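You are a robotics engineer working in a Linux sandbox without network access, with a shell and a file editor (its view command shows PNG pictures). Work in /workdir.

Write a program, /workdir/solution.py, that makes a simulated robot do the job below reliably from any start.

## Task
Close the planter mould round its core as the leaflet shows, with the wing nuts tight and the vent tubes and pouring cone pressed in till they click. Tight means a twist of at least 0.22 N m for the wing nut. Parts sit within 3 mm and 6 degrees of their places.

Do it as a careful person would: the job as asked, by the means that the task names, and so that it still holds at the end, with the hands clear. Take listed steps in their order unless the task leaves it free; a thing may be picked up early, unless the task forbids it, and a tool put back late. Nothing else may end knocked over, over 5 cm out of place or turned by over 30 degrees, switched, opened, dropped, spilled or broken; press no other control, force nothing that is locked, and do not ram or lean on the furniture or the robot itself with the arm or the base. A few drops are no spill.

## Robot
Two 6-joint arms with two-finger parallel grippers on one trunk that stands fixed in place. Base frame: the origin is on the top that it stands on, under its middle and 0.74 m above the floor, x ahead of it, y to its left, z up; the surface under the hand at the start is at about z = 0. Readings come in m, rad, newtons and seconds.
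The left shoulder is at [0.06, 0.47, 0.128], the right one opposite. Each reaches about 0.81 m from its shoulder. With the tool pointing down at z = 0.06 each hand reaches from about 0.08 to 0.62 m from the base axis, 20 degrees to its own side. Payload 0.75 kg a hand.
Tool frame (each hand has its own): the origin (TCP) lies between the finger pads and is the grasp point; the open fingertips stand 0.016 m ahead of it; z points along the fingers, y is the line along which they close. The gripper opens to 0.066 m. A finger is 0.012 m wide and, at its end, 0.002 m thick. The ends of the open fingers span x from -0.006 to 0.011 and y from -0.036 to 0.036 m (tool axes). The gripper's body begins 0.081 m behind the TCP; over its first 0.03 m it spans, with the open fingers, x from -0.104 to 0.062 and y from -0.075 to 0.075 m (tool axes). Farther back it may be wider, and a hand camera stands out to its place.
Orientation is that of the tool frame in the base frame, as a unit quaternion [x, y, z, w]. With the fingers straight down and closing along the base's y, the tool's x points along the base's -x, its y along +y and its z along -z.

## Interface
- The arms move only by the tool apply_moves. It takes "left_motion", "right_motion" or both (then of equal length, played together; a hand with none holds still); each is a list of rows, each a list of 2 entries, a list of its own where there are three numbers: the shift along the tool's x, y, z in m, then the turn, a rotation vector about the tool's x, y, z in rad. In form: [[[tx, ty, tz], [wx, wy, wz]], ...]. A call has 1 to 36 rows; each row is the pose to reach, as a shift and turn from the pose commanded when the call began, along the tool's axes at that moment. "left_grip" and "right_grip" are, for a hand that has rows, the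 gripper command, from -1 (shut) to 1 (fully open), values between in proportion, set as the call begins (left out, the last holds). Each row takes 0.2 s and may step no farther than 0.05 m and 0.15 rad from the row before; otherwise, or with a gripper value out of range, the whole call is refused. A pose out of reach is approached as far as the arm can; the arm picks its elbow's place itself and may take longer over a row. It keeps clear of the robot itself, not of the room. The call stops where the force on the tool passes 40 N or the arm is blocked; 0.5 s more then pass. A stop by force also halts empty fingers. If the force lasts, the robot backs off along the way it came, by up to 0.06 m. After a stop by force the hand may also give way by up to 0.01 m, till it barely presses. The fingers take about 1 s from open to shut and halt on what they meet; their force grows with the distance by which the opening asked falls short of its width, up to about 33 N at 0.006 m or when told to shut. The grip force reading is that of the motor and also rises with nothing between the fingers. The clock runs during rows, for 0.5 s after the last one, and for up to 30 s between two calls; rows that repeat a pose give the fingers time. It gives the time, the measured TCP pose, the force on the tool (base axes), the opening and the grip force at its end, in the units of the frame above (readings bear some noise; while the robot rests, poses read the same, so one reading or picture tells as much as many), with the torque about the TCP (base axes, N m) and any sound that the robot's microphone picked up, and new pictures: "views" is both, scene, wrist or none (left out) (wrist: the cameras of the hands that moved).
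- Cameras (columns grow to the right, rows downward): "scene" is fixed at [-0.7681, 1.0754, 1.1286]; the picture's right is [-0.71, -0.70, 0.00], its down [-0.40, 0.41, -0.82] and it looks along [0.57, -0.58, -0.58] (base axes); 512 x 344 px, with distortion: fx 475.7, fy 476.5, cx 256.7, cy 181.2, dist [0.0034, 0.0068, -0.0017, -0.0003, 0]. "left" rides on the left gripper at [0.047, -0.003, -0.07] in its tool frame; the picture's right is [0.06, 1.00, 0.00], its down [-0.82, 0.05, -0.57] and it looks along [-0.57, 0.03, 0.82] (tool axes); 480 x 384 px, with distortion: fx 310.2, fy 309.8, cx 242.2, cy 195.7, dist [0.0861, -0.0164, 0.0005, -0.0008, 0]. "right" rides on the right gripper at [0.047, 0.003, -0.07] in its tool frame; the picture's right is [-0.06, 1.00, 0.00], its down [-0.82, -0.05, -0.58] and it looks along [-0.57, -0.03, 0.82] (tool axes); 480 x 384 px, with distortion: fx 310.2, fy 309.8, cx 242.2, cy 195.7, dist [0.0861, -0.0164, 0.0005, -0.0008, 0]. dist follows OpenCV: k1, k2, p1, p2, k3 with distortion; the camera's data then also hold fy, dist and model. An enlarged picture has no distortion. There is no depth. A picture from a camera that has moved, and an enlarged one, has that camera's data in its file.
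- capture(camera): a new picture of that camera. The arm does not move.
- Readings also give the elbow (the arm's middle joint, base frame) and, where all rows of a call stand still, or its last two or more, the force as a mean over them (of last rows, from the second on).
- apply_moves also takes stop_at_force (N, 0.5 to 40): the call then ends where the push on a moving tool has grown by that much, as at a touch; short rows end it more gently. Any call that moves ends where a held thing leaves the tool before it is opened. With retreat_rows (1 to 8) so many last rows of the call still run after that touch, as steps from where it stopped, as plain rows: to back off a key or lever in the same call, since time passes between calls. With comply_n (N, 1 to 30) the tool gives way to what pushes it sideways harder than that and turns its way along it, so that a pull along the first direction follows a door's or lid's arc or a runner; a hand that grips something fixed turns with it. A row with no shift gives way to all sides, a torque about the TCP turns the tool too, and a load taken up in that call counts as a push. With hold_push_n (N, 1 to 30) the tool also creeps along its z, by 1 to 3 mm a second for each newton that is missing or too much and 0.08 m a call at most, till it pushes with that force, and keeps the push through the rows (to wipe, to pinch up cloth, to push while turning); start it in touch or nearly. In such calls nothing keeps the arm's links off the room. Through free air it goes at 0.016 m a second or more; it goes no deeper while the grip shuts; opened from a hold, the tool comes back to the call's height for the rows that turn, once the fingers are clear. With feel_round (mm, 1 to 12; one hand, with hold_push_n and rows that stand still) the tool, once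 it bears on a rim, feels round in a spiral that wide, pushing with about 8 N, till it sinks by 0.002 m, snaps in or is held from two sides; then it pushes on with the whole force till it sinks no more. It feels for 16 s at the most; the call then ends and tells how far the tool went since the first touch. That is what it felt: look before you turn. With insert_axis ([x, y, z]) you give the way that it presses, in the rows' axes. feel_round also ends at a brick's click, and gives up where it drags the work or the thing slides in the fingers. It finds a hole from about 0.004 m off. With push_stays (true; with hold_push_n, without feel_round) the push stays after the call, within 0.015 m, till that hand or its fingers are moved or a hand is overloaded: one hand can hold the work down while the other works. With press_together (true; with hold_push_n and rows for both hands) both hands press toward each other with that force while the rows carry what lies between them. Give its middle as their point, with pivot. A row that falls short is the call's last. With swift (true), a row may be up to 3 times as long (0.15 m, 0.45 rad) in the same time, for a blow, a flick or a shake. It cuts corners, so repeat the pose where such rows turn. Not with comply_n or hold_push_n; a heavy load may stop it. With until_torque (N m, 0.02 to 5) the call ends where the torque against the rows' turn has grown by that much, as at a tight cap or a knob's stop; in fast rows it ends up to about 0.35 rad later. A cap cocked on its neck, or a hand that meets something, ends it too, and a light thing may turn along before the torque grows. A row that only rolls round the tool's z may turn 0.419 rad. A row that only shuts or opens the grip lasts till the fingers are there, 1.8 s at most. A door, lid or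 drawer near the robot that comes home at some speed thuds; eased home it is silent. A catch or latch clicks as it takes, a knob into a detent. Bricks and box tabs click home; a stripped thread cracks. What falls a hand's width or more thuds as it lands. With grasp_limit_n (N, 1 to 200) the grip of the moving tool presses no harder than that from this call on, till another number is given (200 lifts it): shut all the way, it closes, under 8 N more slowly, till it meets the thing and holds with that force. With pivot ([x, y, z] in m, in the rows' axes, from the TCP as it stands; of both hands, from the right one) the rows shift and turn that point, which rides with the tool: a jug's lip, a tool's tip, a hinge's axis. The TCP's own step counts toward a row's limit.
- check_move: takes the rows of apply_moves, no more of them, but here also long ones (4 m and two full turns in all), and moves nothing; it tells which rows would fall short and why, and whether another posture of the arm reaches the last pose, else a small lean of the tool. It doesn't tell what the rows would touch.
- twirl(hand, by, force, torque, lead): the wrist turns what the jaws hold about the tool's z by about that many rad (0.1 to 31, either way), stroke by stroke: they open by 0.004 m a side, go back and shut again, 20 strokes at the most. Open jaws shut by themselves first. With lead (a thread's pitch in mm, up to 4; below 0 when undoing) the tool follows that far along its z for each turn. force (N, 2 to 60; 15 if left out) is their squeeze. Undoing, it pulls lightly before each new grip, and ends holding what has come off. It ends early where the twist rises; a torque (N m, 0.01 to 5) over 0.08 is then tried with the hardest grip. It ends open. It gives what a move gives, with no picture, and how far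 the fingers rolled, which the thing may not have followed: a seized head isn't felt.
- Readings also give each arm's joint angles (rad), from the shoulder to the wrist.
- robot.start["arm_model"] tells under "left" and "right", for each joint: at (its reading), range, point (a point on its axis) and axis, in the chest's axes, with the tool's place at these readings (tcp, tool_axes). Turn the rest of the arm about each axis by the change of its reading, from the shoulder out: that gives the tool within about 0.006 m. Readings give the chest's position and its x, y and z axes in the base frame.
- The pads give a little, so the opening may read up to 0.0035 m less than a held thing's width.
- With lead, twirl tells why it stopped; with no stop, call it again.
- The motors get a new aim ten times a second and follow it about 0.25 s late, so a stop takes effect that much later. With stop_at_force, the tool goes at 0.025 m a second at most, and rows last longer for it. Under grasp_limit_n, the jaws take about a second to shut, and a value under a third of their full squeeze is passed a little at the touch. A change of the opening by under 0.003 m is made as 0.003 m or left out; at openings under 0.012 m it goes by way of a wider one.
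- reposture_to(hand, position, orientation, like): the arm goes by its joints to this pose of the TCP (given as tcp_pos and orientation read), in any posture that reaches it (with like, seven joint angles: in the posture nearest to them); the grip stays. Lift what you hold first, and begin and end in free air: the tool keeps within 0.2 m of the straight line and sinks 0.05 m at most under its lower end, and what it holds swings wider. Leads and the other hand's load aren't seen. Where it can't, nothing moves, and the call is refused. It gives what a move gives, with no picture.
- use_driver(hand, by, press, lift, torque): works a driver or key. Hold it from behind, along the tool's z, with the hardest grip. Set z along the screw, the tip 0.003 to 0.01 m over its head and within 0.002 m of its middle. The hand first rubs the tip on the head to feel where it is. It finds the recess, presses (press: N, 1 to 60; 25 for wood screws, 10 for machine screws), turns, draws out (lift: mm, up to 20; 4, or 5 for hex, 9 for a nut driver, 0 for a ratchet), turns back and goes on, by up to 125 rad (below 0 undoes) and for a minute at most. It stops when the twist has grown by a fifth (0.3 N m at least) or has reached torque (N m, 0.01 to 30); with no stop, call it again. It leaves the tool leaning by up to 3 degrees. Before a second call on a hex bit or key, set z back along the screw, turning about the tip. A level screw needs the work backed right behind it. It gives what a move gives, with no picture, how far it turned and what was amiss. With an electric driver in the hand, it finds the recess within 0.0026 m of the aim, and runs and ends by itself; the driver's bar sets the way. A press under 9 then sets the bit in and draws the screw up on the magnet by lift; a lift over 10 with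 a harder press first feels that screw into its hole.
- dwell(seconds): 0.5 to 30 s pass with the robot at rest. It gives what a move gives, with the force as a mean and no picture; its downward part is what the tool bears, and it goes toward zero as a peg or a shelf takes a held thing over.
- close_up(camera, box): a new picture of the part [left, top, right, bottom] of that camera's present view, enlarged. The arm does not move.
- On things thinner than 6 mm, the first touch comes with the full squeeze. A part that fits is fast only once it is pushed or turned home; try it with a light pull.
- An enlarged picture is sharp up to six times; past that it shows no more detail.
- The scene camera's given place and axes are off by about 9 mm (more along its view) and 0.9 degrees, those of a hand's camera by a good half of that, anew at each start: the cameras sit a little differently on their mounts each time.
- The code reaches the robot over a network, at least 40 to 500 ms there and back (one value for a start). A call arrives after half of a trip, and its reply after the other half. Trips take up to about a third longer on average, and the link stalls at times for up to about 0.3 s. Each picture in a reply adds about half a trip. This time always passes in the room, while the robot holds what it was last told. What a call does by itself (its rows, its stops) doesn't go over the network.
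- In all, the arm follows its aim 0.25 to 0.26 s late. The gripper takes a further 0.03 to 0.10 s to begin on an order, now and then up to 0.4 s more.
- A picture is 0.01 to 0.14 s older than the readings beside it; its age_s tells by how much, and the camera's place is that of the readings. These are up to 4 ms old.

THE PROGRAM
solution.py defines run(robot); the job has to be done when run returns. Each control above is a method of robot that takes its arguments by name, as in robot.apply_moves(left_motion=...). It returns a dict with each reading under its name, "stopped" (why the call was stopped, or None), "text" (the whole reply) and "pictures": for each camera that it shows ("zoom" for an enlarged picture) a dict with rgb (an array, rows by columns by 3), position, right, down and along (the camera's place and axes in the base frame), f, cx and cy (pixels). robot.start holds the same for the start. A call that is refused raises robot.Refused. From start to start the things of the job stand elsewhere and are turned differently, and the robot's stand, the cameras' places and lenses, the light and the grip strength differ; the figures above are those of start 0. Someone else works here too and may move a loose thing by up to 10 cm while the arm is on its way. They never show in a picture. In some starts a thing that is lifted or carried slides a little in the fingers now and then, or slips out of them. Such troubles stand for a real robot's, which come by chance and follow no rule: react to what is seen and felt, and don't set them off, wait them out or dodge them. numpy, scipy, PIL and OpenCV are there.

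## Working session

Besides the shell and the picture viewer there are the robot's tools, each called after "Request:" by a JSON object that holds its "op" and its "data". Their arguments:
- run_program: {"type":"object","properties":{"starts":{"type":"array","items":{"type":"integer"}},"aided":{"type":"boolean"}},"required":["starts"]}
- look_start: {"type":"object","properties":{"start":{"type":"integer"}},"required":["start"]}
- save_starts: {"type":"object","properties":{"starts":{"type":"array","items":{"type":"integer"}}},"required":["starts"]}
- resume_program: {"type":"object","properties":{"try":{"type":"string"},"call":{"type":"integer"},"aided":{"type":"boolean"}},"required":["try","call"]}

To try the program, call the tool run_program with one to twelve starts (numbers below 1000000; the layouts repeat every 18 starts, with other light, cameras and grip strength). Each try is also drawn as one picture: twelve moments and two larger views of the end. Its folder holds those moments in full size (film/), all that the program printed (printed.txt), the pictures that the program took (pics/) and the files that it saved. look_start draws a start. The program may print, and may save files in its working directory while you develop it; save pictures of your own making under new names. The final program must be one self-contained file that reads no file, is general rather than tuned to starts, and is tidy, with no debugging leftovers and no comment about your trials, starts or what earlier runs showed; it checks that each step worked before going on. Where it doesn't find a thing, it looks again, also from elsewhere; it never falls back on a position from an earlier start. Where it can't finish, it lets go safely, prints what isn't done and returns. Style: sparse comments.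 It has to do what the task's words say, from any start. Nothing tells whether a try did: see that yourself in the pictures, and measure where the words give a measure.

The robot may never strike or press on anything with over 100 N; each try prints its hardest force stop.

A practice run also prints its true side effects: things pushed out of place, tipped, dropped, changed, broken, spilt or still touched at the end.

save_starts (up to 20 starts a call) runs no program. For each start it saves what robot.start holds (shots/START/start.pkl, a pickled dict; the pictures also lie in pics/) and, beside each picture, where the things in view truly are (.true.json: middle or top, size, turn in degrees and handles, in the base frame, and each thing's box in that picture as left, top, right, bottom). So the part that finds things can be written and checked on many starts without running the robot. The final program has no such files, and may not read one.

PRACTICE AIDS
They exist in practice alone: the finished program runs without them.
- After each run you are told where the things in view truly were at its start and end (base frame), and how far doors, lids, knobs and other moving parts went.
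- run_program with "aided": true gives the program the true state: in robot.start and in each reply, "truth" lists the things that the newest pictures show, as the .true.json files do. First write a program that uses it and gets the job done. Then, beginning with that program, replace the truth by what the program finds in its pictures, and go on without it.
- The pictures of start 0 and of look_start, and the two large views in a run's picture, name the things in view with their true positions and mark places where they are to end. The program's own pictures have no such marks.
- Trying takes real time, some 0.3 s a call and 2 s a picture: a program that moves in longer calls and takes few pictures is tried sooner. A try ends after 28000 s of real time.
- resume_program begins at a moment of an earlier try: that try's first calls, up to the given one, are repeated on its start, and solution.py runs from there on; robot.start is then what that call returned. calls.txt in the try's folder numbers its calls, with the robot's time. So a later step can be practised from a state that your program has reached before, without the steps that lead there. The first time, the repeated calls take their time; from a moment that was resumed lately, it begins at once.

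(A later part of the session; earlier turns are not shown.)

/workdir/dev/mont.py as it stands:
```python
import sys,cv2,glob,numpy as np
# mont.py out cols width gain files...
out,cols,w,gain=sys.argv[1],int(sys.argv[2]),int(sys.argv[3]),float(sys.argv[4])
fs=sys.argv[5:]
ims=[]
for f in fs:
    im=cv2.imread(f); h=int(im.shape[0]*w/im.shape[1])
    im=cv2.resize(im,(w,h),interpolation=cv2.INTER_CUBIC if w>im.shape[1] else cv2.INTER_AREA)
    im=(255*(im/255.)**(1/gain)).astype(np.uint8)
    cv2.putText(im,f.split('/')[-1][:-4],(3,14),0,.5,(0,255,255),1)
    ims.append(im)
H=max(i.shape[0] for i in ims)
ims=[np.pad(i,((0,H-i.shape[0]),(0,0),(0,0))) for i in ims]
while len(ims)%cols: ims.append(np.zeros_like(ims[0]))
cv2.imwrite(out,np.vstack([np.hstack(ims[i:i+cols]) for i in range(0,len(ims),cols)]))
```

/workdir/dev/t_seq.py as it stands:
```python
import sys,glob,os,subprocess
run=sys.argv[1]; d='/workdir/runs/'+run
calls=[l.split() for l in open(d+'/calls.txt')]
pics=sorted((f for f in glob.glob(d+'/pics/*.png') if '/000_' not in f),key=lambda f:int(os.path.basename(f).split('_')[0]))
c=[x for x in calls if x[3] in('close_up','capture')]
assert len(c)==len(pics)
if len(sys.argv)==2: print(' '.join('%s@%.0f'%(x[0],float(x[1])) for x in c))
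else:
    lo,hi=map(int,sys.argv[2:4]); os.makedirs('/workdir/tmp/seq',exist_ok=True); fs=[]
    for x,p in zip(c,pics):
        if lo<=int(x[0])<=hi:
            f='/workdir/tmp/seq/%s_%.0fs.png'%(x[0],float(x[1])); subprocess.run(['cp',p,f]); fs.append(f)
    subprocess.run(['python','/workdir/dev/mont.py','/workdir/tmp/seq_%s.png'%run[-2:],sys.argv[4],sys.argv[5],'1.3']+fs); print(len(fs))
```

View /workdir/tmp/seq_13.png

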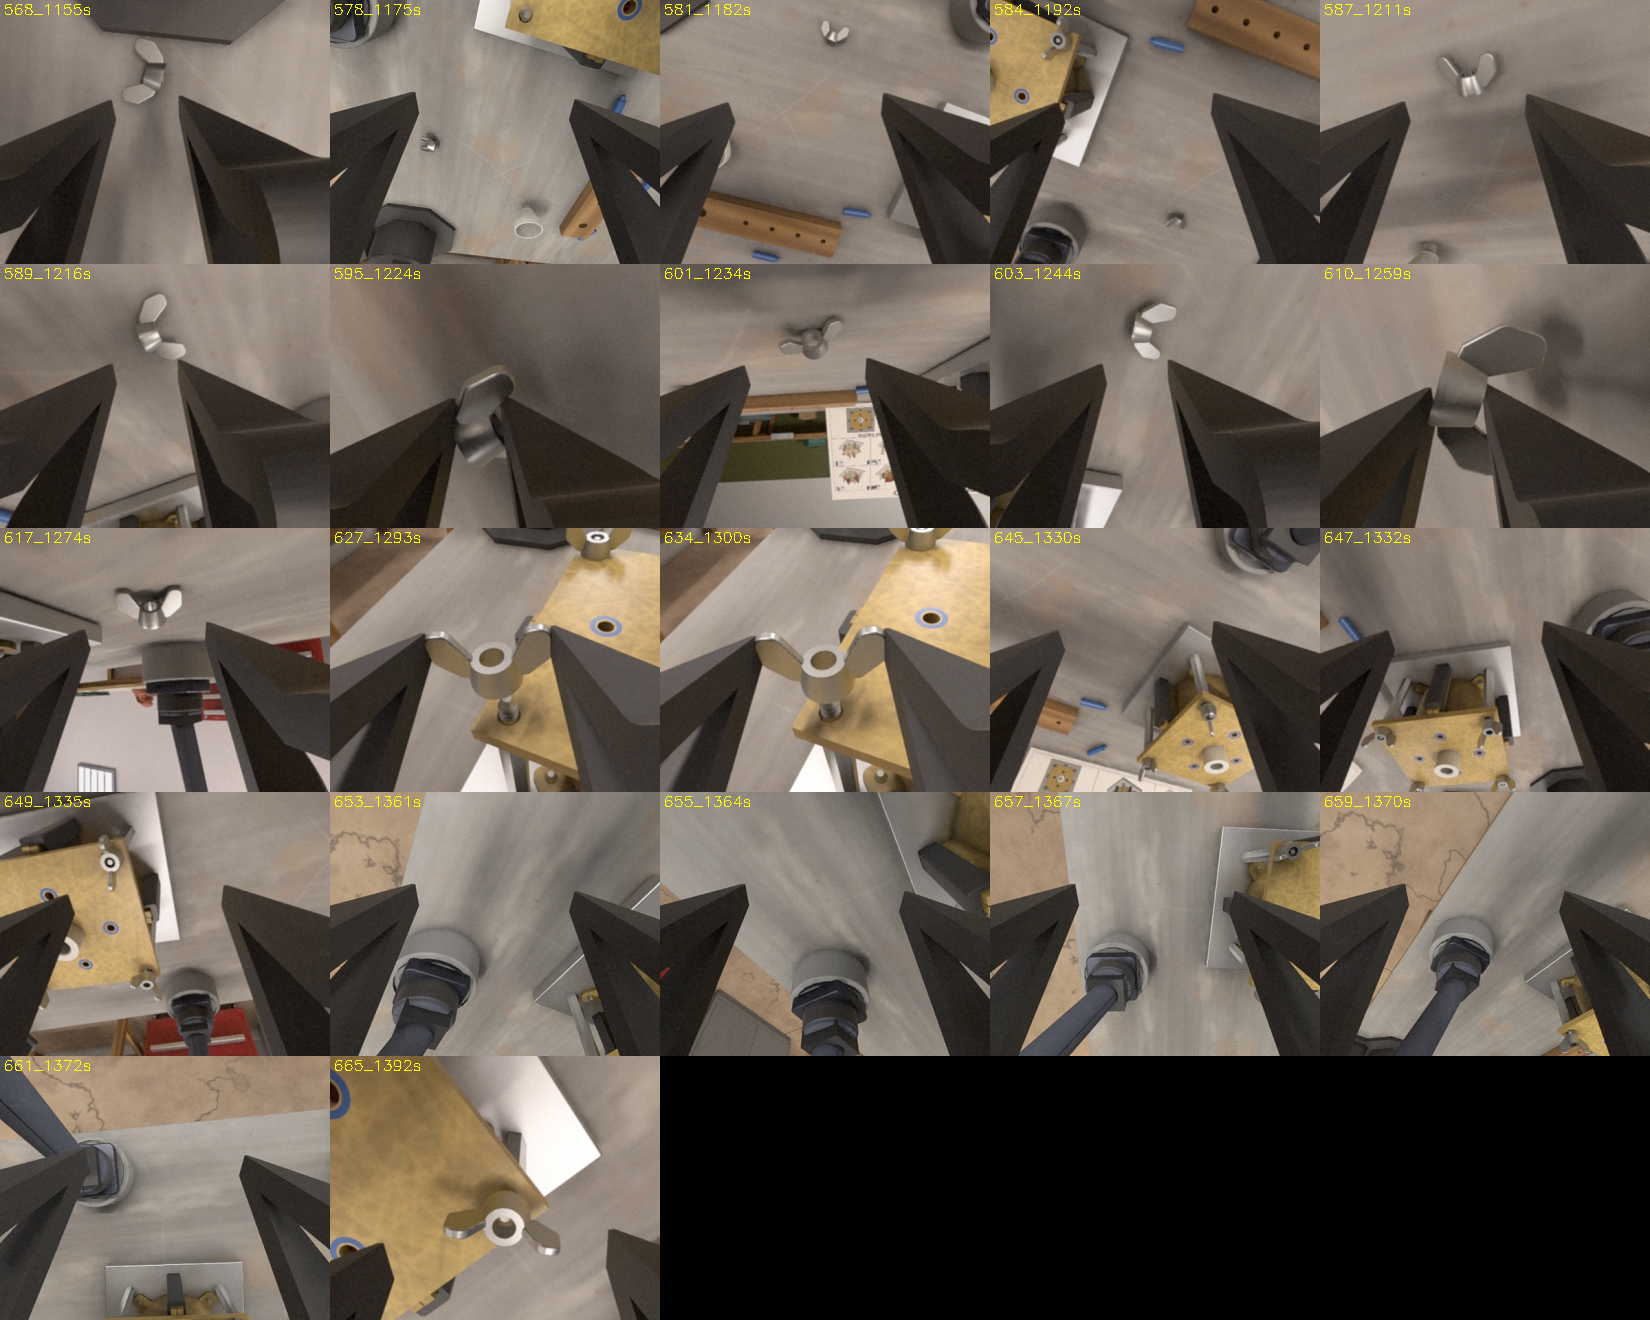

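```bash
cd /workdir/dev && sed -n 630,646p ../runs/050_start113/calls.txt | tr '\n' ';'; echo; python t_seq.py 050_start120 | tr ' ' '\n' | tail -95 | tr '\n' ' '; echo; python t_seq.py 050_start116 | tr ' ' '\n' | tail -190 | head -110 | tr '\n' ' '; echo;  python t_seq.py 050_start118 | tr ' ' '\n' | tail -115 | tr '\n' ' '
```

```text
630 1295.9 s apply_moves;631 1297.1 s apply_moves;632 1298.3 s apply_moves;633 1299.5 s apply_moves;634 1299.6 s close_up;635 1300.9 s apply_moves;636 1302.1 s apply_moves;637 1303.3 s apply_moves;638 1304.5 s apply_moves;639 1305.7 s apply_moves;640 1307.7 s apply_moves;641 1322.1 s apply_moves;642 1322.9 s reposture_to;643 1324.8 s apply_moves;644 1329.5 s apply_moves;645 1329.5 s close_up;646 1332.0 s apply_moves;
253@436 259@454 261@457 267@469 272@474 278@492 281@500 287@510 294@518 302@528 305@530 310@537 313@547 320@564 325@569 329@588 334@600 336@604 372@708 375@712 379@728 387@741 394@758 400@768 406@774 411@795 414@798 418@817 422@822 457@921 461@930 469@945 477@966 487@986 492@991 496@1011 500@1020 542@1130 547@1144 549@1148 551@1151 553@1154 556@1161 559@1179 561@1182 563@1186 565@1190 567@1192 569@1206 571@1209 573@1213 575@1217 578@1226 580@1245 582@1252 584@1258 588@1271 590@1275 592@1278 596@1292 599@1302 601@1307 603@1310 605@1312 607@1313 609@1322 611@1327 613@1330 616@1338 618@1342 621@1352 624@1362 626@1366 628@1370 630@1374 632@1379 634@1382 636@1387 638@1392 640@1396 642@1400 644@1403 647@1410 649@1415 651@1418 654@1424 656@1429 658@1432 661@1439 663@1444 665@1447 668@1454 670@1458 672@1461 675@1468 
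139@251 145@261 150@266 154@271 156@275 160@278 164@283 168@298 176@312 183@320 192@332 194@336 200@342 209@354 211@358 218@369 220@371 226@389 228@392 235@404 242@411 250@432 252@436 258@446 262@450 268@470 270@474 277@488 284@496 297@526 301@541 309@553 311@555 313@559 315@564 324@577 328@582 333@590 337@604 339@607 345@618 347@620 351@640 355@648 388@742 391@748 398@760 405@778 415@792 422@800 426@813 428@815 434@822 438@841 442@846 478@946 482@954 489@967 495@974 499@995 504@1004 540@1102 543@1107 555@1123 557@1126 559@1129 561@1143 563@1147 566@1154 568@1160 570@1165 572@1171 574@1175 577@1184 579@1190 582@1198 584@1203 587@1212 593@1229 596@1237 598@1244 601@1258 603@1264 608@1280 611@1292 613@1299 616@1312 618@1317 620@1323 623@1330 629@1347 631@1353 633@1359 636@1375 638@1378 641@1384 647@1399 649@1406 651@1412 653@1417 655@1424 657@1430 659@1436 662@1446 665@1457 667@1463 670@1474 672@1478 674@1482 676@1487 
695@1453 699@1474 703@1482 715@1498 730@1519 738@1529 741@1538 748@1552 756@1572 762@1584 767@1589 771@1610 775@1618 785@1632 787@1635 794@1649 798@1653 802@1674 806@1682 817@1697 821@1707 827@1718 829@1719 833@1741 845@1766 860@1787 862@1791 864@1795 866@1799 868@1802 870@1810 872@1815 874@1817 876@1821 878@1823 880@1828 882@1832 885@1840 887@1845 889@1848 892@1862 894@1866 896@1869 898@1872 900@1880 902@1888 904@1892 906@1894 908@1899 910@1902 912@1906 914@1914 917@1920 919@1927 921@1930 924@1947 926@1951 928@1954 930@1958 932@1961 934@1968 936@1972 938@1975 940@1978 942@1983 944@1991 946@1995 949@2003 951@2008 953@2011 956@2029 958@2033 960@2036 962@2038 964@2041 966@2051 968@2055 970@2059 972@2063 974@2066 976@2074 978@2078 980@2080 982@2083 984@2086 986@2089 988@2094 991@2100 993@2105 995@2108 998@2123 1000@2126 1003@2133 1005@2137 1008@2146 1011@2153 1013@2157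 1015@2160 1018@2170 1020@2172 1022@2175 1024@2178 1026@2181 1029@2189 1031@2196 1034@2201 1036@2207 1038@2210 1041@2228 1043@2232 1046@2239 1048@2242 1052@2255 1054@2264 1056@2269 
```

View /workdir/runs/050_start120/film.png

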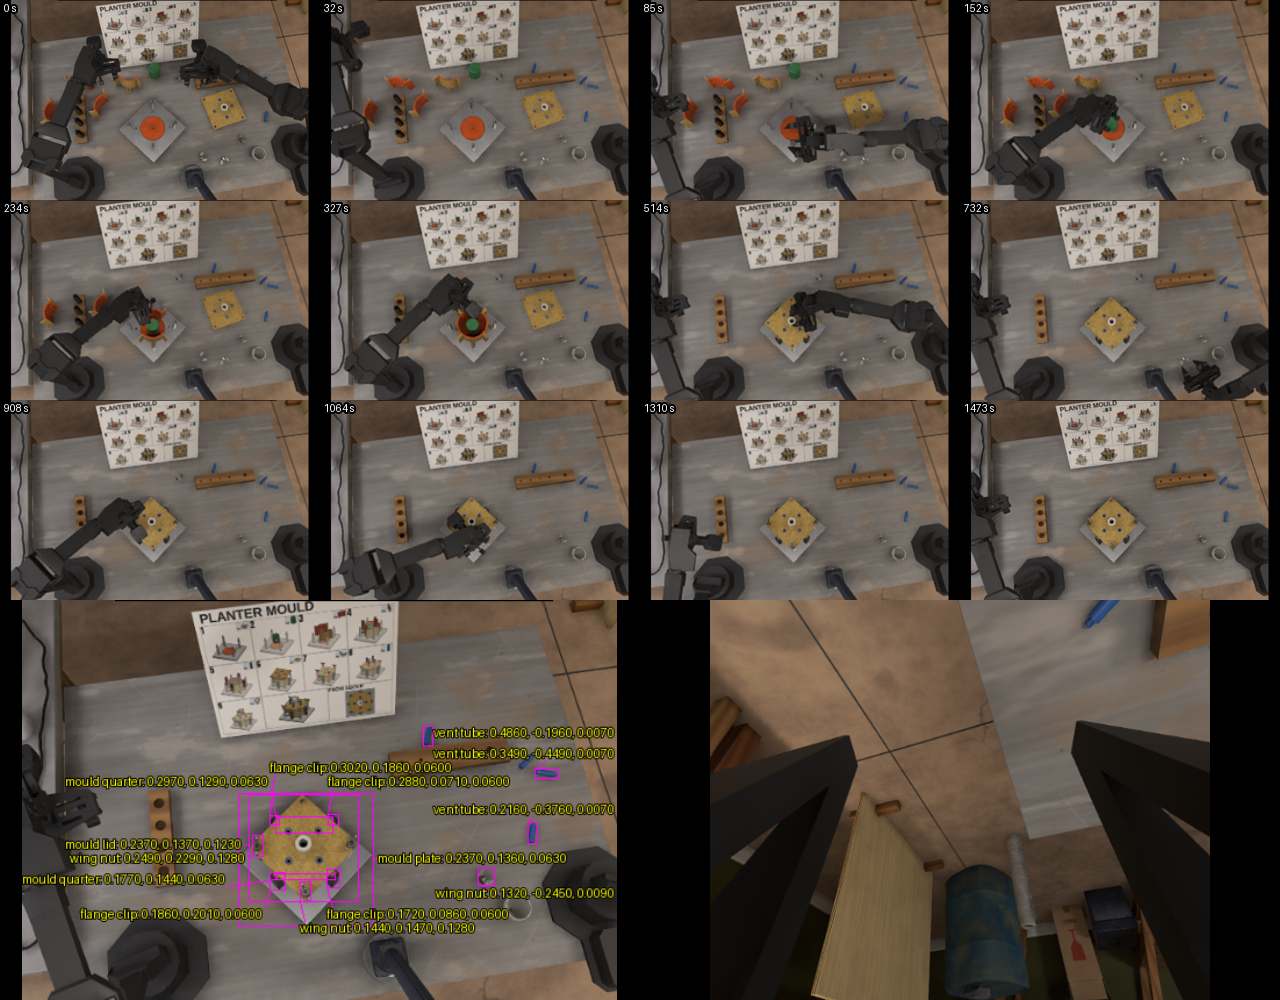

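```bash
cd /workdir/dev && python t_seq.py 050_start120 547 640 7 250
```

```text
42
```

View /workdir/tmp/seq_20.png

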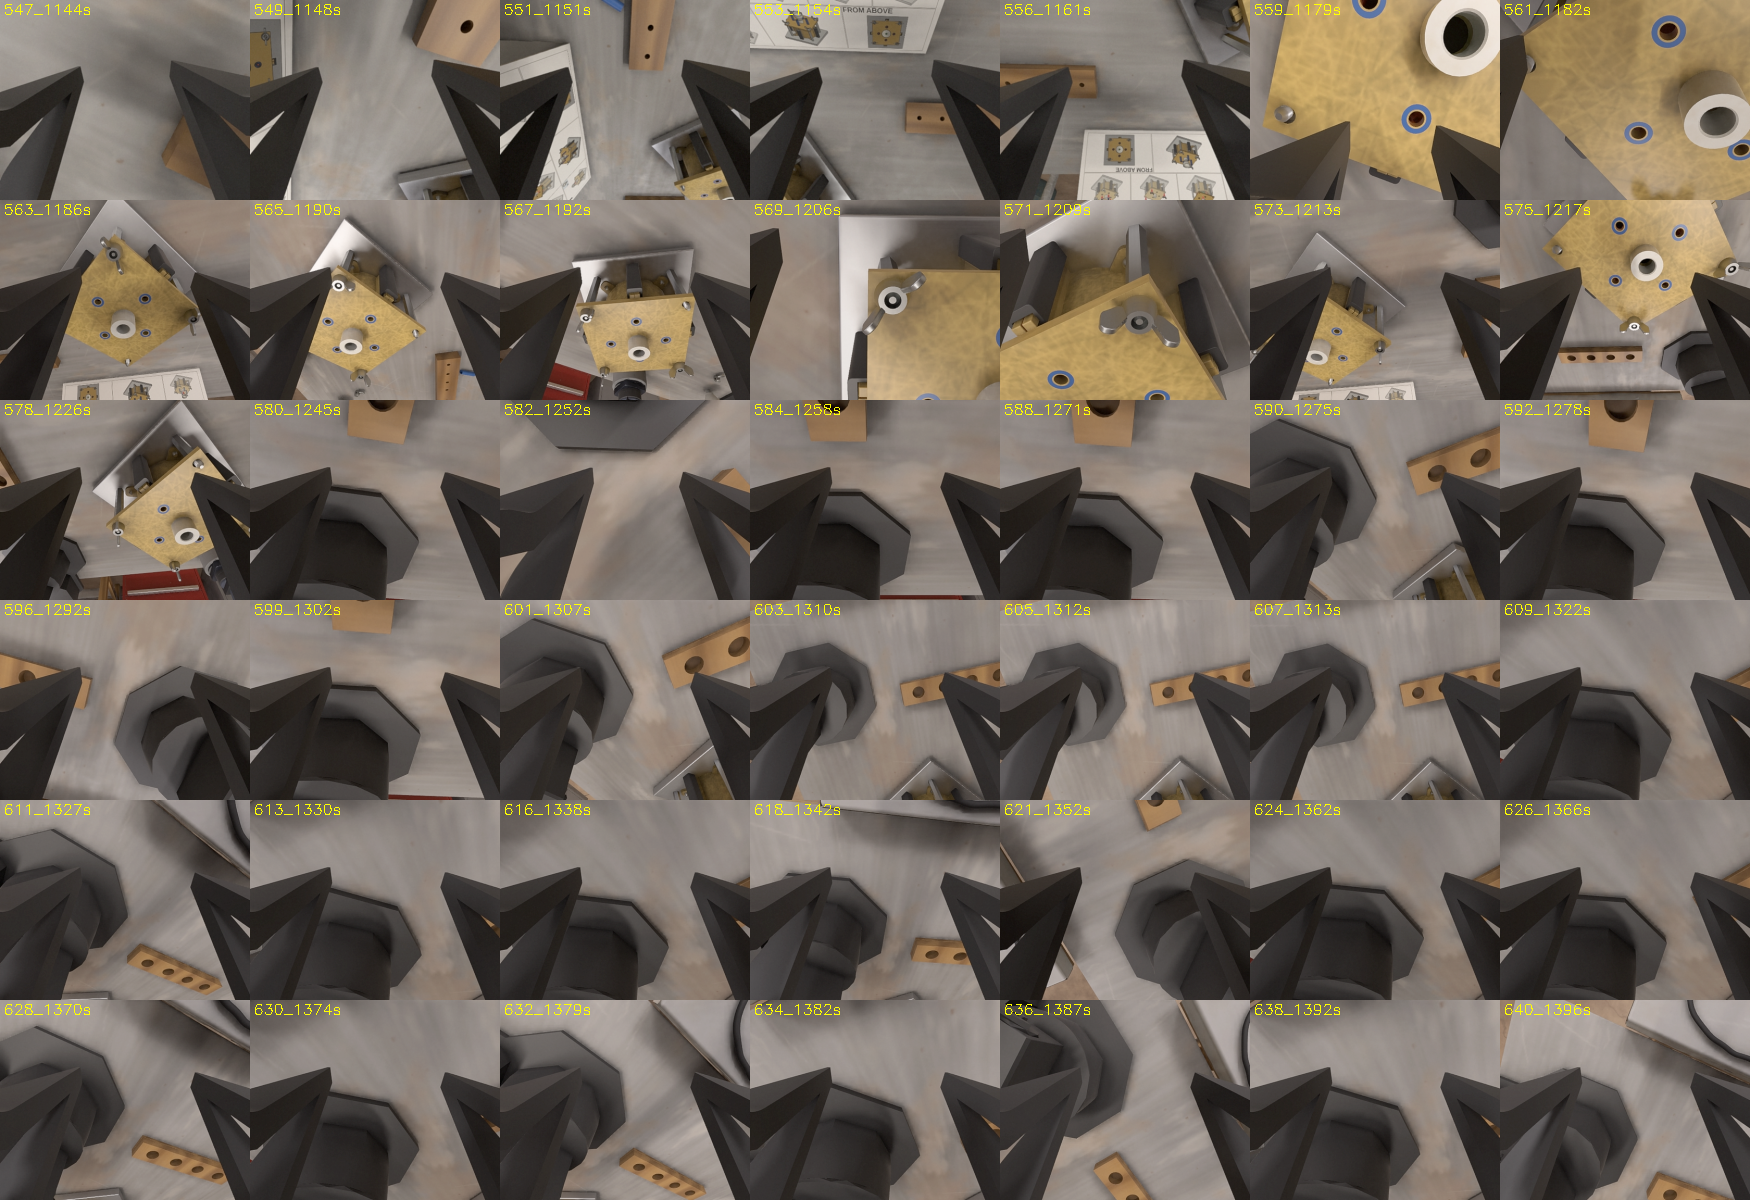

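```bash
cd /workdir/dev && python t_seq.py 050_start116 540 636 7 250; python t_seq.py 050_start118 821 924 7 250
```

```text
33
36
```

View /workdir/tmp/seq_16.png

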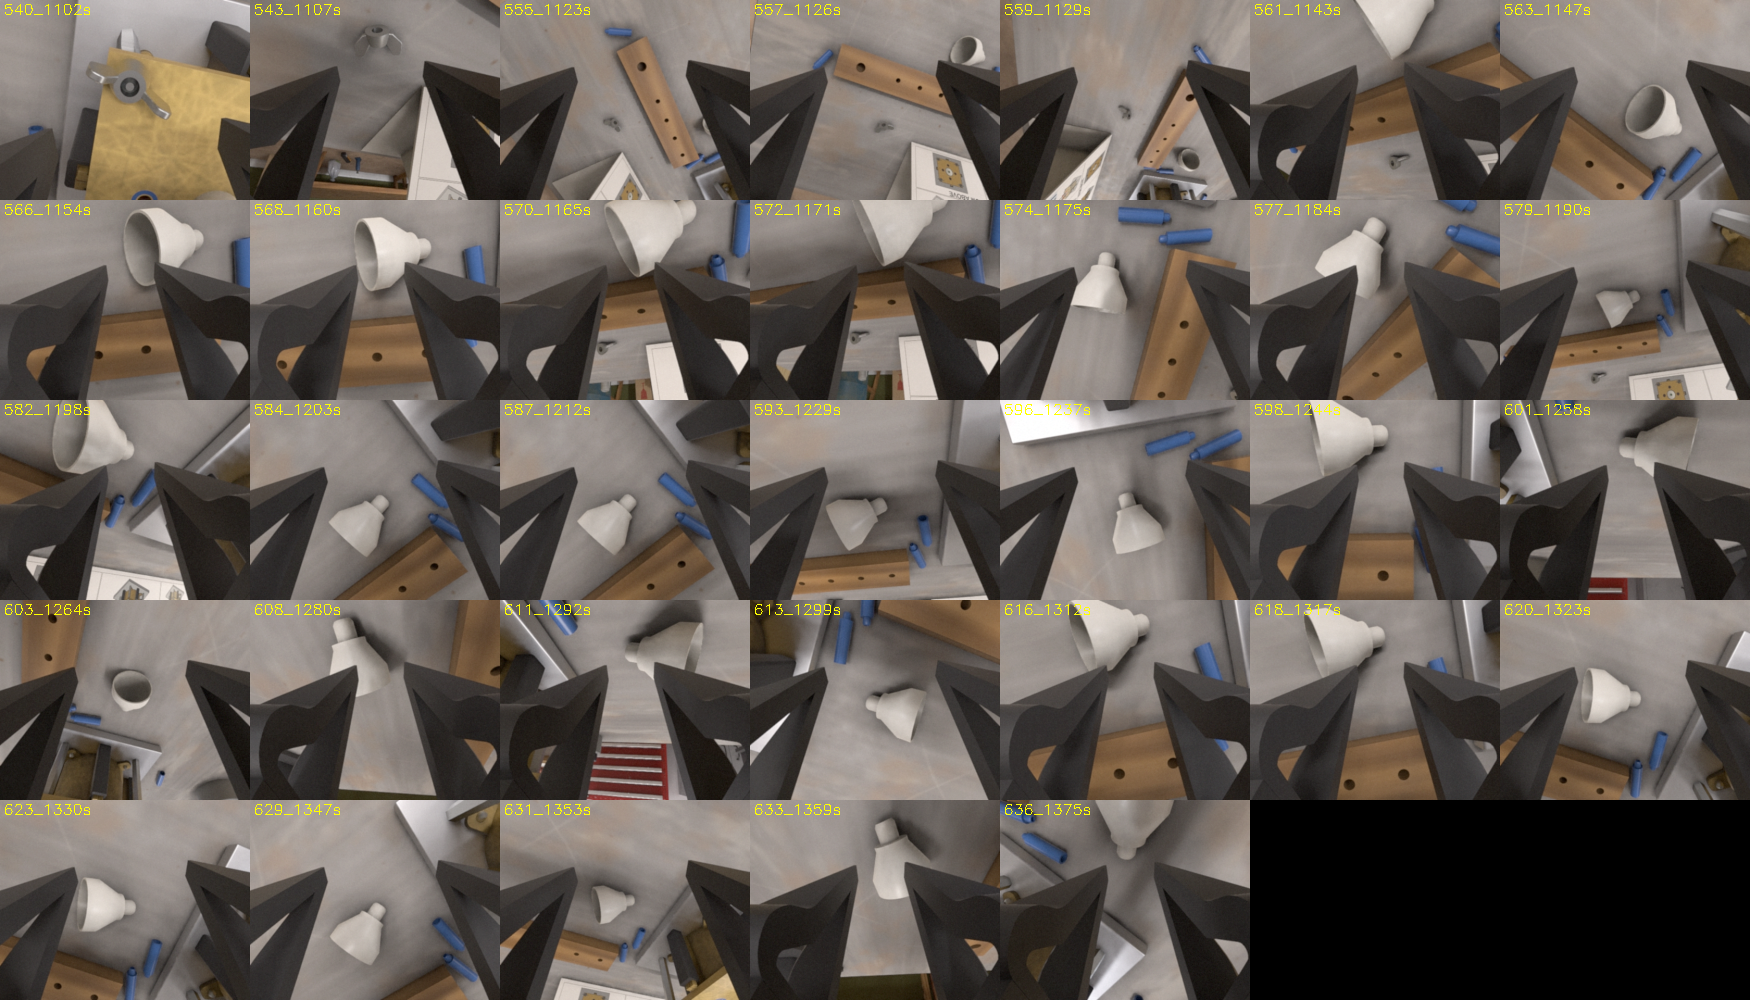

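View /workdir/tmp/seq_18.png

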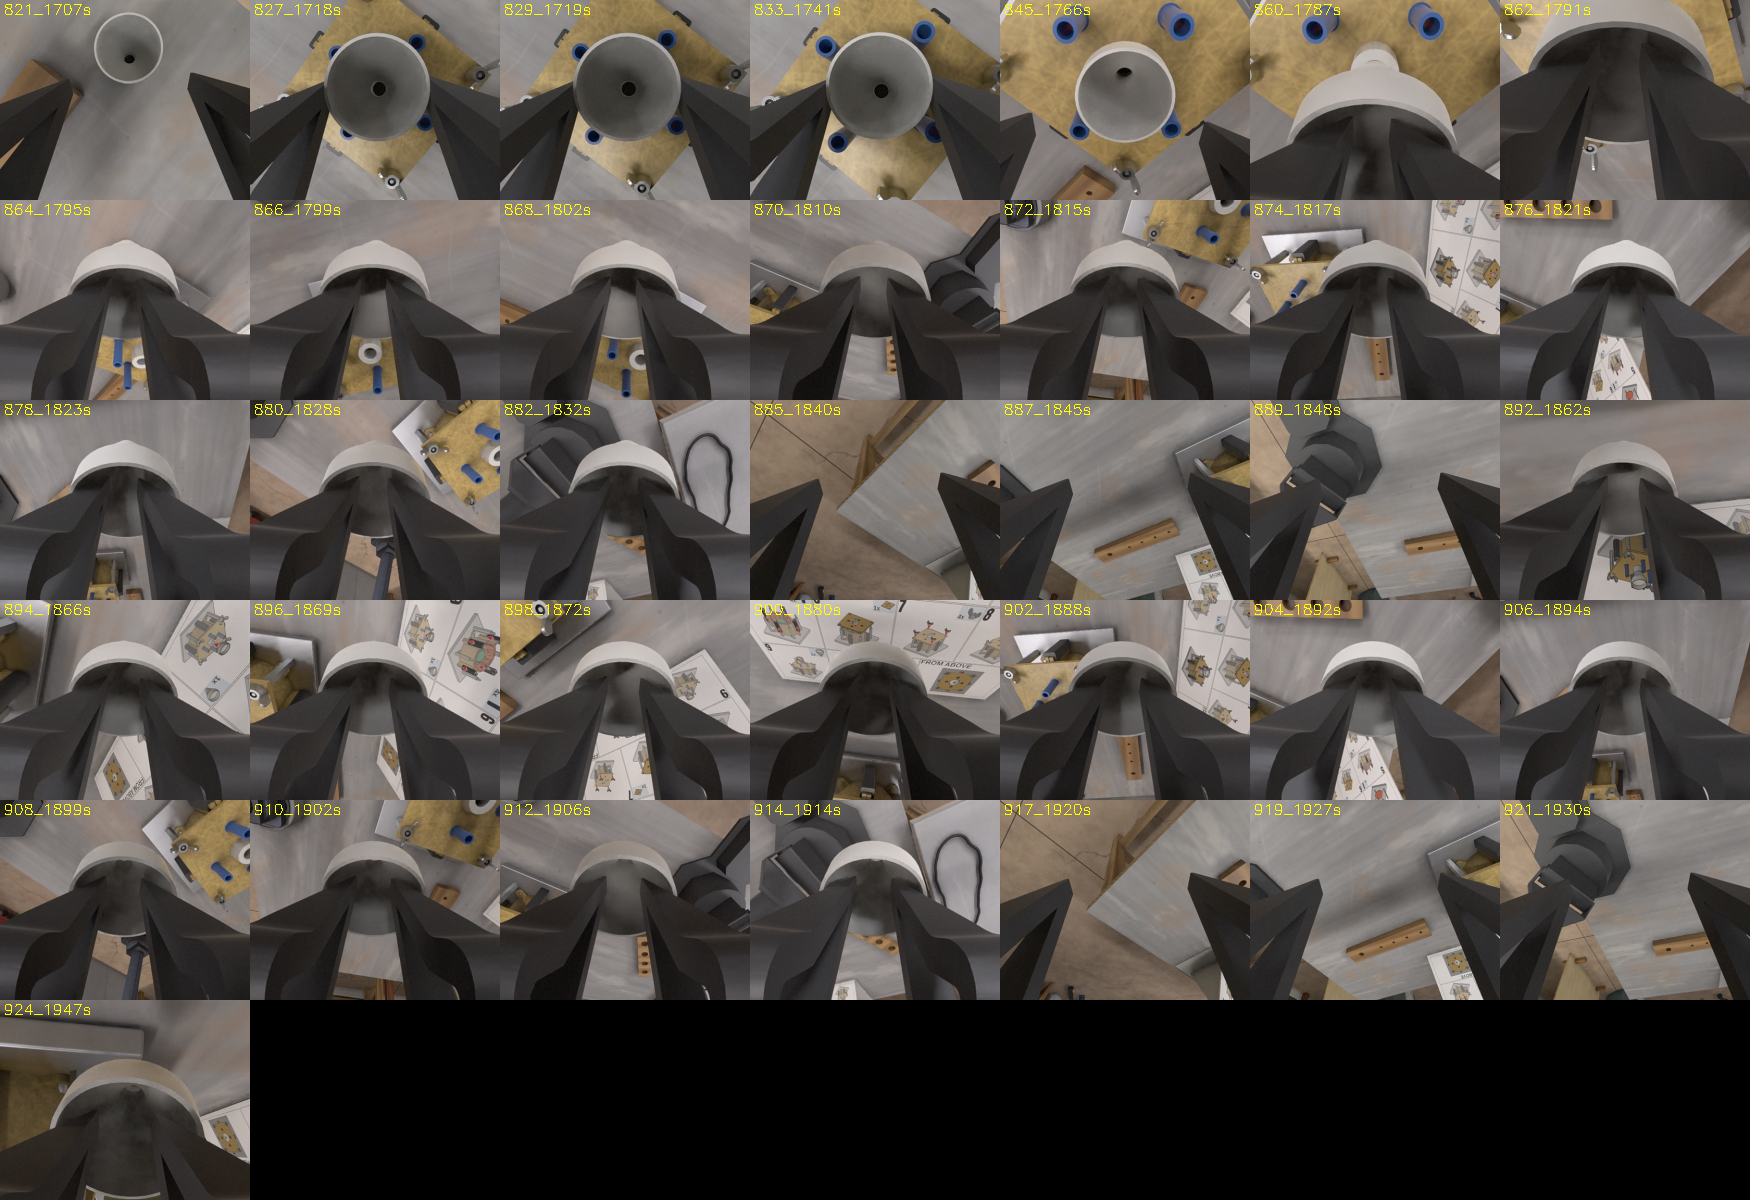

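```bash
cd /workdir && cat src/b_vision.py src/e_fit.py; sed -n 829,862p runs/050_start118/calls.txt | tr '\n' ';'; nproc
```

```text
# ---------------------------------------------------------------- pictures

def ramp(x, lo, hi):
    return np.clip((x - lo) / (hi - lo), 0, 1)


def band(x, a, b, c, d):
    return np.minimum(ramp(x, a, b), 1 - ramp(x, c, d))


def likeness(rgb):
    """How well each pixel (0..1, table grey at 0.4) agrees with each colour class."""
    hsv = cv2.cvtColor(rgb.reshape(-1, 1, 3).astype(np.float32), cv2.COLOR_RGB2HSV)
    h, s, v = hsv.reshape(rgb.shape).transpose(rgb.ndim - 1, *range(rgb.ndim - 1))
    h = wrap(h - 120, 360) + 120
    lit = ramp(v, 0.04, 0.1)
    out = np.zeros((11,) + h.shape, np.float32)
    out[ANY] = 1
    out[STEEL] = 1 - ramp(s, 0.3, 0.7) * 0.7
    out[ORANGE] = band(h, -25, -5, 26, 33) * ramp(s, 0.18, 0.4) * lit
    out[YELLOW] = band(h, 29, 37, 58, 75) * ramp(s, 0.17, 0.33) * lit
    out[GREEN] = band(h, 80, 105, 165, 185) * ramp(s, 0.15, 0.35) * ramp(v, 0.02, 0.06)
    out[BLUE] = band(h, 190, 203, 235, 255) * ramp(s, 0.2, 0.38) * lit
    out[BLACK] = (1 - ramp(v, 0.24, 0.48)) * (1 - ramp(s * v, 0.06, 0.12))
    out[WHITE] = ramp(v, 0.2, 0.42) * (1 - ramp(s, 0.25, 0.4))
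    out[WOOD] = band(h, 16, 23, 35, 42) * band(s, 0.25, 0.38, 0.7, 0.82) * lit
    out[HOLE] = 1 - 0.7 * ramp(s * v, 0.15, 0.35)
    out[LINER] = np.maximum(out[ORANGE], 0.4 * out[YELLOW])
    return out


def table_gain(rgb):
    """Factors for the colour channels that bring the grey table to 0.4."""
    a = rgb.reshape(-1, 3)[::5].astype(float)
    grey = a[(np.ptp(a, axis=1) < 0.25 * a.max(1)) & (a.max(1) > 45)]
    return 0.4 / np.median(grey if len(grey) else a + 1, 0)


class View:
    """An undistorted picture with its pinhole data."""

    def __init__(self, pic, gain):
        self.rgb = cv2.GaussianBlur(pic["rgb"].astype(np.float32) * np.float32(gain), (0, 0), 0.7)
        self.f, self.c = pic["f"], np.array([pic["cx"], pic["cy"]]) - 0.5
        self.size = np.array(self.rgb.shape[1::-1])

    def project(self, P):
        return self.c + self.f * P[..., :2] / np.maximum(P[..., 2:], 1e-3)

    def rays(self, uv):
        d = (np.asarray(uv, float) - self.c) / self.f
        return np.concatenate([d, np.ones_like(d[..., :1])], -1)

    def inside(self, uv, margin=0):
        return ((uv >= margin) & (uv <= self.size - 1 - margin)).all(-1)

    def sample(self, uv):
        grid = uv.reshape(len(uv), -1, 2).astype(np.float32)
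        out = cv2.remap(self.rgb, grid, None, cv2.INTER_LINEAR, borderMode=cv2.BORDER_REPLICATE)
        return out.reshape(uv.shape[:-1] + (3,))


class Stage:
    """Meshes placed in a camera's frame, for ray casting."""

    def __init__(self, placed):
        tri, colour = [], []
        for mesh, T in placed:
            t = apply(T, mesh.V)[mesh.F]
            keep = (((mesh.N @ T[:3, :3].T) * t[:, 0]).sum(1) < 0) & (t[:, :, 2].min(1) > 0.004)
            tri.append(t[keep])
            colour.append(mesh.C[keep])
        tri = np.concatenate(tri)
        self.colour = np.concatenate(colour)
        self.w = 1 / tri[:, :, 2]
        self.xy = tri[:, :, :2] * self.w[:, :, None]
        self.lo, self.hi = self.xy.min(1).astype(np.float32), self.xy.max(1).astype(np.float32)

    def cast(self, xy):
        """Depth and colour of the nearest face along each ray (x, y, 1)."""
        near = np.nonzero(((self.hi >= xy.min(0)) & (self.lo <= xy.max(0))).all(1))[0]
        lo, hi = self.lo[near], self.hi[near]
        x, y = xy.astype(np.float32).T[:, :, None]
        i, k = np.nonzero((x >= lo[:, 0]) & (x <= hi[:, 0]) & (y >= lo[:, 1]) & (y <= hi[:, 1]))
        k = near[k]
        d = self.xy[k] - xy[i, None]
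        b = d[:, [1, 2, 0], 0] * d[:, [2, 0, 1], 1] - d[:, [1, 2, 0], 1] * d[:, [2, 0, 1], 0]
        hit = (b <= 0).all(1) & (b.sum(1) < 0)
        i, k, b = i[hit], k[hit], b[hit]
        w = (b * self.w[k]).sum(1) / b.sum(1)
        order = np.argsort(w)
        depth, colour = np.full(len(xy), np.inf), np.full(len(xy), ANY)
        depth[i[order]], colour[i[order]] = 1 / w[order], self.colour[k[order]]
        return depth, colour


class Edges:
    """Points on a mesh's visible edges and the picture's edges near each of them."""

    def __init__(self, view, mesh, T, stage, reach, count=260):
        self.view = view
        V = apply(T, mesh.V)
        facing = ((mesh.N @ T[:3, :3].T) * V[mesh.F[:, 0]]).sum(1) < 0
        i, j, a, b = mesh.E.T
        use = (facing[a] != facing[b]) | (mesh.crease & facing[a])
        use = np.nonzero(use & (mesh.W > 0) & (np.maximum(V[i, 2], V[j, 2]) > 0.02))[0]
        length = norm(view.project(V[i[use]]) - view.project(V[j[use]]), axis=1)
        ends = np.r_[0, np.cumsum(np.minimum(length, 1500))]
        at = np.arange(1.0, ends[-1], max(4.0, ends[-1] / (8 * count)))
        k = np.searchsorted(ends, at, "right") - 1
        edge, t = use[k], (at - ends[k]) / (ends[k + 1] - ends[k])
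        A, B = V[i[edge]], V[j[edge]]
        P = A + t[:, None] * (B - A)
        uv = view.project(P)
        along = unit(view.project(P + 1e-4 * unit(B - A)) - uv)
        normal = along[:, ::-1] * [1, -1]
        ok = np.nonzero(view.inside(uv, 4) & (P[:, 2] > 0.02))[0]
        sides = np.zeros((2, len(P)), int)
        if len(ok):
            rays = np.concatenate([view.rays(uv[ok] + s * normal[ok]) for s in (-1.5, 1.5, 0)])
            depth, colour = (x.reshape(3, -1) for x in stage.cast(rays[:, :2]))
            sides[:, ok] = colour[:2]
            ok = ok[depth[2] > P[ok, 2] - 4e-4]
        ok = ok[np.unique(np.linspace(0, len(ok) - 1, min(count, len(ok))).astype(int))]
        self.P, self.uv, self.normal = apply(inv(T), P[ok]), uv[ok], normal[ok]
        self.weight, self.sides = mesh.W[edge[ok]], sides[:, ok]
        self.offsets = self.scores = np.zeros((0, 5))
        if len(ok):
            self.search(along[ok], int(reach))

    def search(self, along, reach):
        s = np.arange(-reach - 4, reach + 5)
        across = self.uv[:, None] + s[:, None] * self.normal[:, None]
        line = self.view.sample(across[:, None] + np.arange(-2, 3)[:, None, None] * along[:, None, None])
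        line = line.mean(1)
        tone = np.sqrt(line + 0.01)
        g = norm(tone[:, 2:] - tone[:, :-2], axis=2)
        before, peak, after = g[:, 2:-4], g[:, 3:-3], g[:, 4:-2]
        like, rows = likeness(line), np.arange(len(line))
        a, b = self.sides
        # The glossy tubes mirror the lid along their outline.
        fit_a, fit_b = (np.where(((own == BLUE) & (other == YELLOW))[:, None], 1 - like[YELLOW], like[own, rows])
                        for own, other in ((a, b), (b, a)))
        agree = fit_a[:, 1:-7] * fit_b[:, 7:-1]
        for colour, other, stray in ((a, b, fit_a[:, 7:-1]), (b, a, fit_b[:, 1:-7])):
            marked = np.isin(colour, (ORANGE, YELLOW, GREEN, BLUE)) & np.isin(other, (ANY, STEEL, BLACK))
            marked |= (colour == BLACK) & (other == ANY)
            agree = agree * (1 - 0.85 * stray * marked[:, None])
        score = peak ** 2 / (peak ** 2 + 0.03 ** 2) * (0.03 + agree) * (peak >= before) * (peak > after)
        score *= self.view.inside(across[:, 4:-4], 2)
        best = np.argsort(-score, 1)[:, :5]
        lo, mid, hi = (np.take_along_axis(x, best, 1) for x in (before, peak, after))
        self.offsets = best - reach + np.clip(0.5 * (hi - lo) / (2 * mid - lo - hi + 1e-9), -0.5, 0.5)
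        self.scores = np.take_along_axis(score, best, 1)

    def match(self, P, sigma):
        """For points P in the camera's frame: pixels to go along the normal, and the strength of the edge there."""
        gone = ((self.view.project(P) - self.uv) * self.normal).sum(1)
        d = self.offsets - gone[:, None]
        p = self.scores * np.exp(-0.5 * (d / sigma) ** 2)
        total = p.sum(1)
        return (p * d).sum(1) / (total + 1e-12), total

    def equations(self, T, sigma):
        """Normal equations for a small motion (shift, turn) of the mesh in its own frame."""
        P = apply(T, self.P)
        d, strength = self.match(P, sigma)
        self.sure, self.strength = strength / (strength + 0.12), np.minimum(strength, 1)
        n = np.c_[self.normal, -(self.normal * P[:, :2]).sum(1) / P[:, 2]] * (self.view.f / P[:, 2:])
        n = n @ T[:3, :3]
        J = np.c_[n, np.cross(self.P, n)]
        w = self.sure * self.weight / (4 + sigma ** 2 + (0.5 * MM * self.view.f / P[:, 2]) ** 2)
        return J.T @ (J * w[:, None]), J.T @ (d * w)
# ---------------------------------------------------------------- fitting models to pictures

class Shot:
    """A picture of a wrist camera with the joint readings it was taken at, or of the scene camera."""

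    def __init__(self, arm, pic):
        self.arm, self.view = arm, View(pic, arm.gain if arm else table_gain(pic["rgb"]))
        self.given = camera_frame(pic)
        if arm:
            self.gap, self.read = arm.gap, arm.ik(self.given @ inv(arm.nominal))

    def fingers(self):
        return [(fingers(self.gap), inv(self.arm.mount))] if self.arm else []

    def tool(self):
        return self.arm.fk(self.read + self.arm.offset)

    def camera(self):
        return self.tool() @ self.arm.mount if self.arm else self.given

    def pixels(self, P):
        return self.view.project(apply(inv(self.camera()), P))


class Fit:
    """The pose near a guess at which a mesh's edges lie on the pictures' edges.

    The guess is good to `spread` (shift in mm, turn in degrees) in the frame `axes`;
    `error` is how far off an edge may be at first; `around` lists what, besides the fingers, can hide the mesh.
    """

    def __init__(self, mesh, guess, shots, axes, spread, error, around=(), count=220):
        cameras = [inv(shot.camera()) for shot in shots]
        scale = [shot.view.f / norm(apply(C @ guess, mesh.V.mean(0))) for shot, C in zip(shots, cameras)]
        others = [[] if around is None else shot.fingers() + [(m, C @ T) for m, T in around]
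                  for shot, C in zip(shots, cameras)]
        weight = 1 / (np.array(spread) * np.repeat([MM, DEG], 3))
        pose = guess
        for _ in range(6):
            sigmas = [max(1.3, error * s) for s in scale]
            self.edges = [Edges(shot.view, mesh, C @ pose, Stage([(mesh, C @ pose)] + hiding), 2.5 * sigma + 1, count)
                          for shot, C, hiding, sigma in zip(shots, cameras, others, sigmas)]
            for share in (1, 0.85, 0.7, 0.6):
                terms = [e.equations(C @ pose, max(1.3, share * sigma))
                         for e, C, sigma in zip(self.edges, cameras, sigmas)]
                self.information, g = (sum(t) for t in zip(*terms))
                J = weight[:, None] * adjoint(inv(axes) @ pose)
                r = weight * untwist(inv(axes) @ pose @ inv(guess) @ axes)
                pose = pose @ twist(np.linalg.solve(self.information + J.T @ J, g - J.T @ r))
            if max(sigmas) < 2.5:
                break
            error *= 0.42
        self.pose, self.seen = pose, sum(e.weight.sum() for e in self.edges)
        self.quality = sum(e.sure @ e.weight for e in self.edges) / (self.seen + 3)
        self.support = sum(e.strength @ e.weight for e in self.edges) / (self.seen + 3)


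def root(information, shift_floor, turn_floor):
    """Whitening matrix for a fit's error, with a floor under its precision."""
    covariance = inv(information + 1e-3 * np.eye(6)) + np.diag(np.repeat([shift_floor, turn_floor], 3) ** 2)
    return np.linalg.cholesky(inv(covariance)).T


class Calibration:
    """Finds the arms' joint offsets and camera mounts from views of the fingers and of things on the table."""

    SPREAD = np.tile(np.r_[[2 * DEG] * 6, 4 * MM, 4 * MM, 8 * MM, [0.6 * DEG] * 3], 2)

    def __init__(self, arms):
        self.arms, self.x, self.sightings = arms, np.zeros(24), {}

    def add(self, shot, thing, fit):
        floor = (0.2 * MM, 0.06 * DEG) if thing else (0.3 * MM, 0.3 * DEG)
        self.sightings[shot, thing] = inv(fit.pose) @ shot.camera(), root(fit.information, *floor)

    def add_fingers(self, shots, errors):
        for error in errors:
            for shot in shots:
                tool = shot.tool()
                self.add(shot, None, Fit(fingers(shot.gap), tool, [shot], tool, (6, 6, 12, 1, 1, 1), error, None, 120))
            self.solve()

    def adopt(self, x, origins):
        for arm, own in zip(self.arms, x[:24].reshape(2, 12)):
            arm.offset, arm.mount = own[:6], arm.nominal @ twist(own[6:])
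        for (thing, origin), own in zip(origins.items(), x[24:].reshape(-1, 3)):
            thing.pose = origin @ flat(*own)

    def residuals(self, x, origins):
        self.adopt(x, origins)
        cameras = {shot: inv(shot.camera()) for shot in {shot for shot, _ in self.sightings}}
        return np.array([W @ untwist(T @ (cameras[shot] @ thing.pose if thing else inv(shot.arm.mount)))
                         for (shot, thing), (T, W) in self.sightings.items()])

    def solve(self):
        before = [arm.offset.copy() for arm in self.arms]
        origins = {t: flat(*t.pose[:2, 3], heading(t.pose[:, 0])) for _, t in self.sightings if t}
        x = np.r_[self.x, np.zeros(3 * len(origins))]
        spread = np.r_[self.SPREAD, [0.1, 0.1, 0.5] * len(origins)]
        for _ in range(4):
            r = self.residuals(x, origins)
            J = np.stack([self.residuals(x + 1e-6 * e, origins) - r for e in np.eye(len(x))], -1) * 1e6
            w = 1 / (1 + (r ** 2).sum(1) / (20 + 3 * np.median((r ** 2).sum(1))))
            H = np.einsum("nij,nik,n->jk", J, J, w) + np.diag(spread ** -2)
            x = x - np.linalg.solve(H, np.einsum("nij,ni,n->j", J, r, w) + x / spread ** 2)
        self.x = x[:24]
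        self.adopt(x, origins)
        self.note("solved", x, origins)
        for arm, old in zip(self.arms, before):
            arm.q = arm.q + arm.offset - old
            arm.tool = arm.fk(arm.q)

    def note(self, what, x, origins):
        self.misfit = norm(self.residuals(x, origins), axis=1)
829 1719.3 s close_up;830 1721.2 s apply_moves;831 1739.8 s apply_moves;832 1740.8 s reposture_to;833 1741.0 s close_up;834 1743.4 s apply_moves;835 1744.3 s reposture_to;836 1746.4 s apply_moves;837 1747.3 s reposture_to;838 1749.4 s apply_moves;839 1750.3 s reposture_to;840 1751.6 s apply_moves;841 1753.3 s apply_moves;842 1758.9 s apply_moves;843 1762.0 s apply_moves;844 1765.5 s apply_moves;845 1765.7 s close_up;846 1767.5 s apply_moves;847 1769.0 s apply_moves;848 1770.3 s apply_moves;849 1771.6 s apply_moves;850 1772.9 s apply_moves;851 1775.0 s apply_moves;852 1775.9 s reposture_to;853 1778.0 s apply_moves;854 1778.9 s reposture_to;855 1781.0 s apply_moves;856 1782.0 s reposture_to;857 1783.1 s apply_moves;858 1784.7 s apply_moves;859 1786.6 s apply_moves;860 1786.9 s close_up;861 1790.8 s apply_moves;862 1791.0 s close_up;2
```

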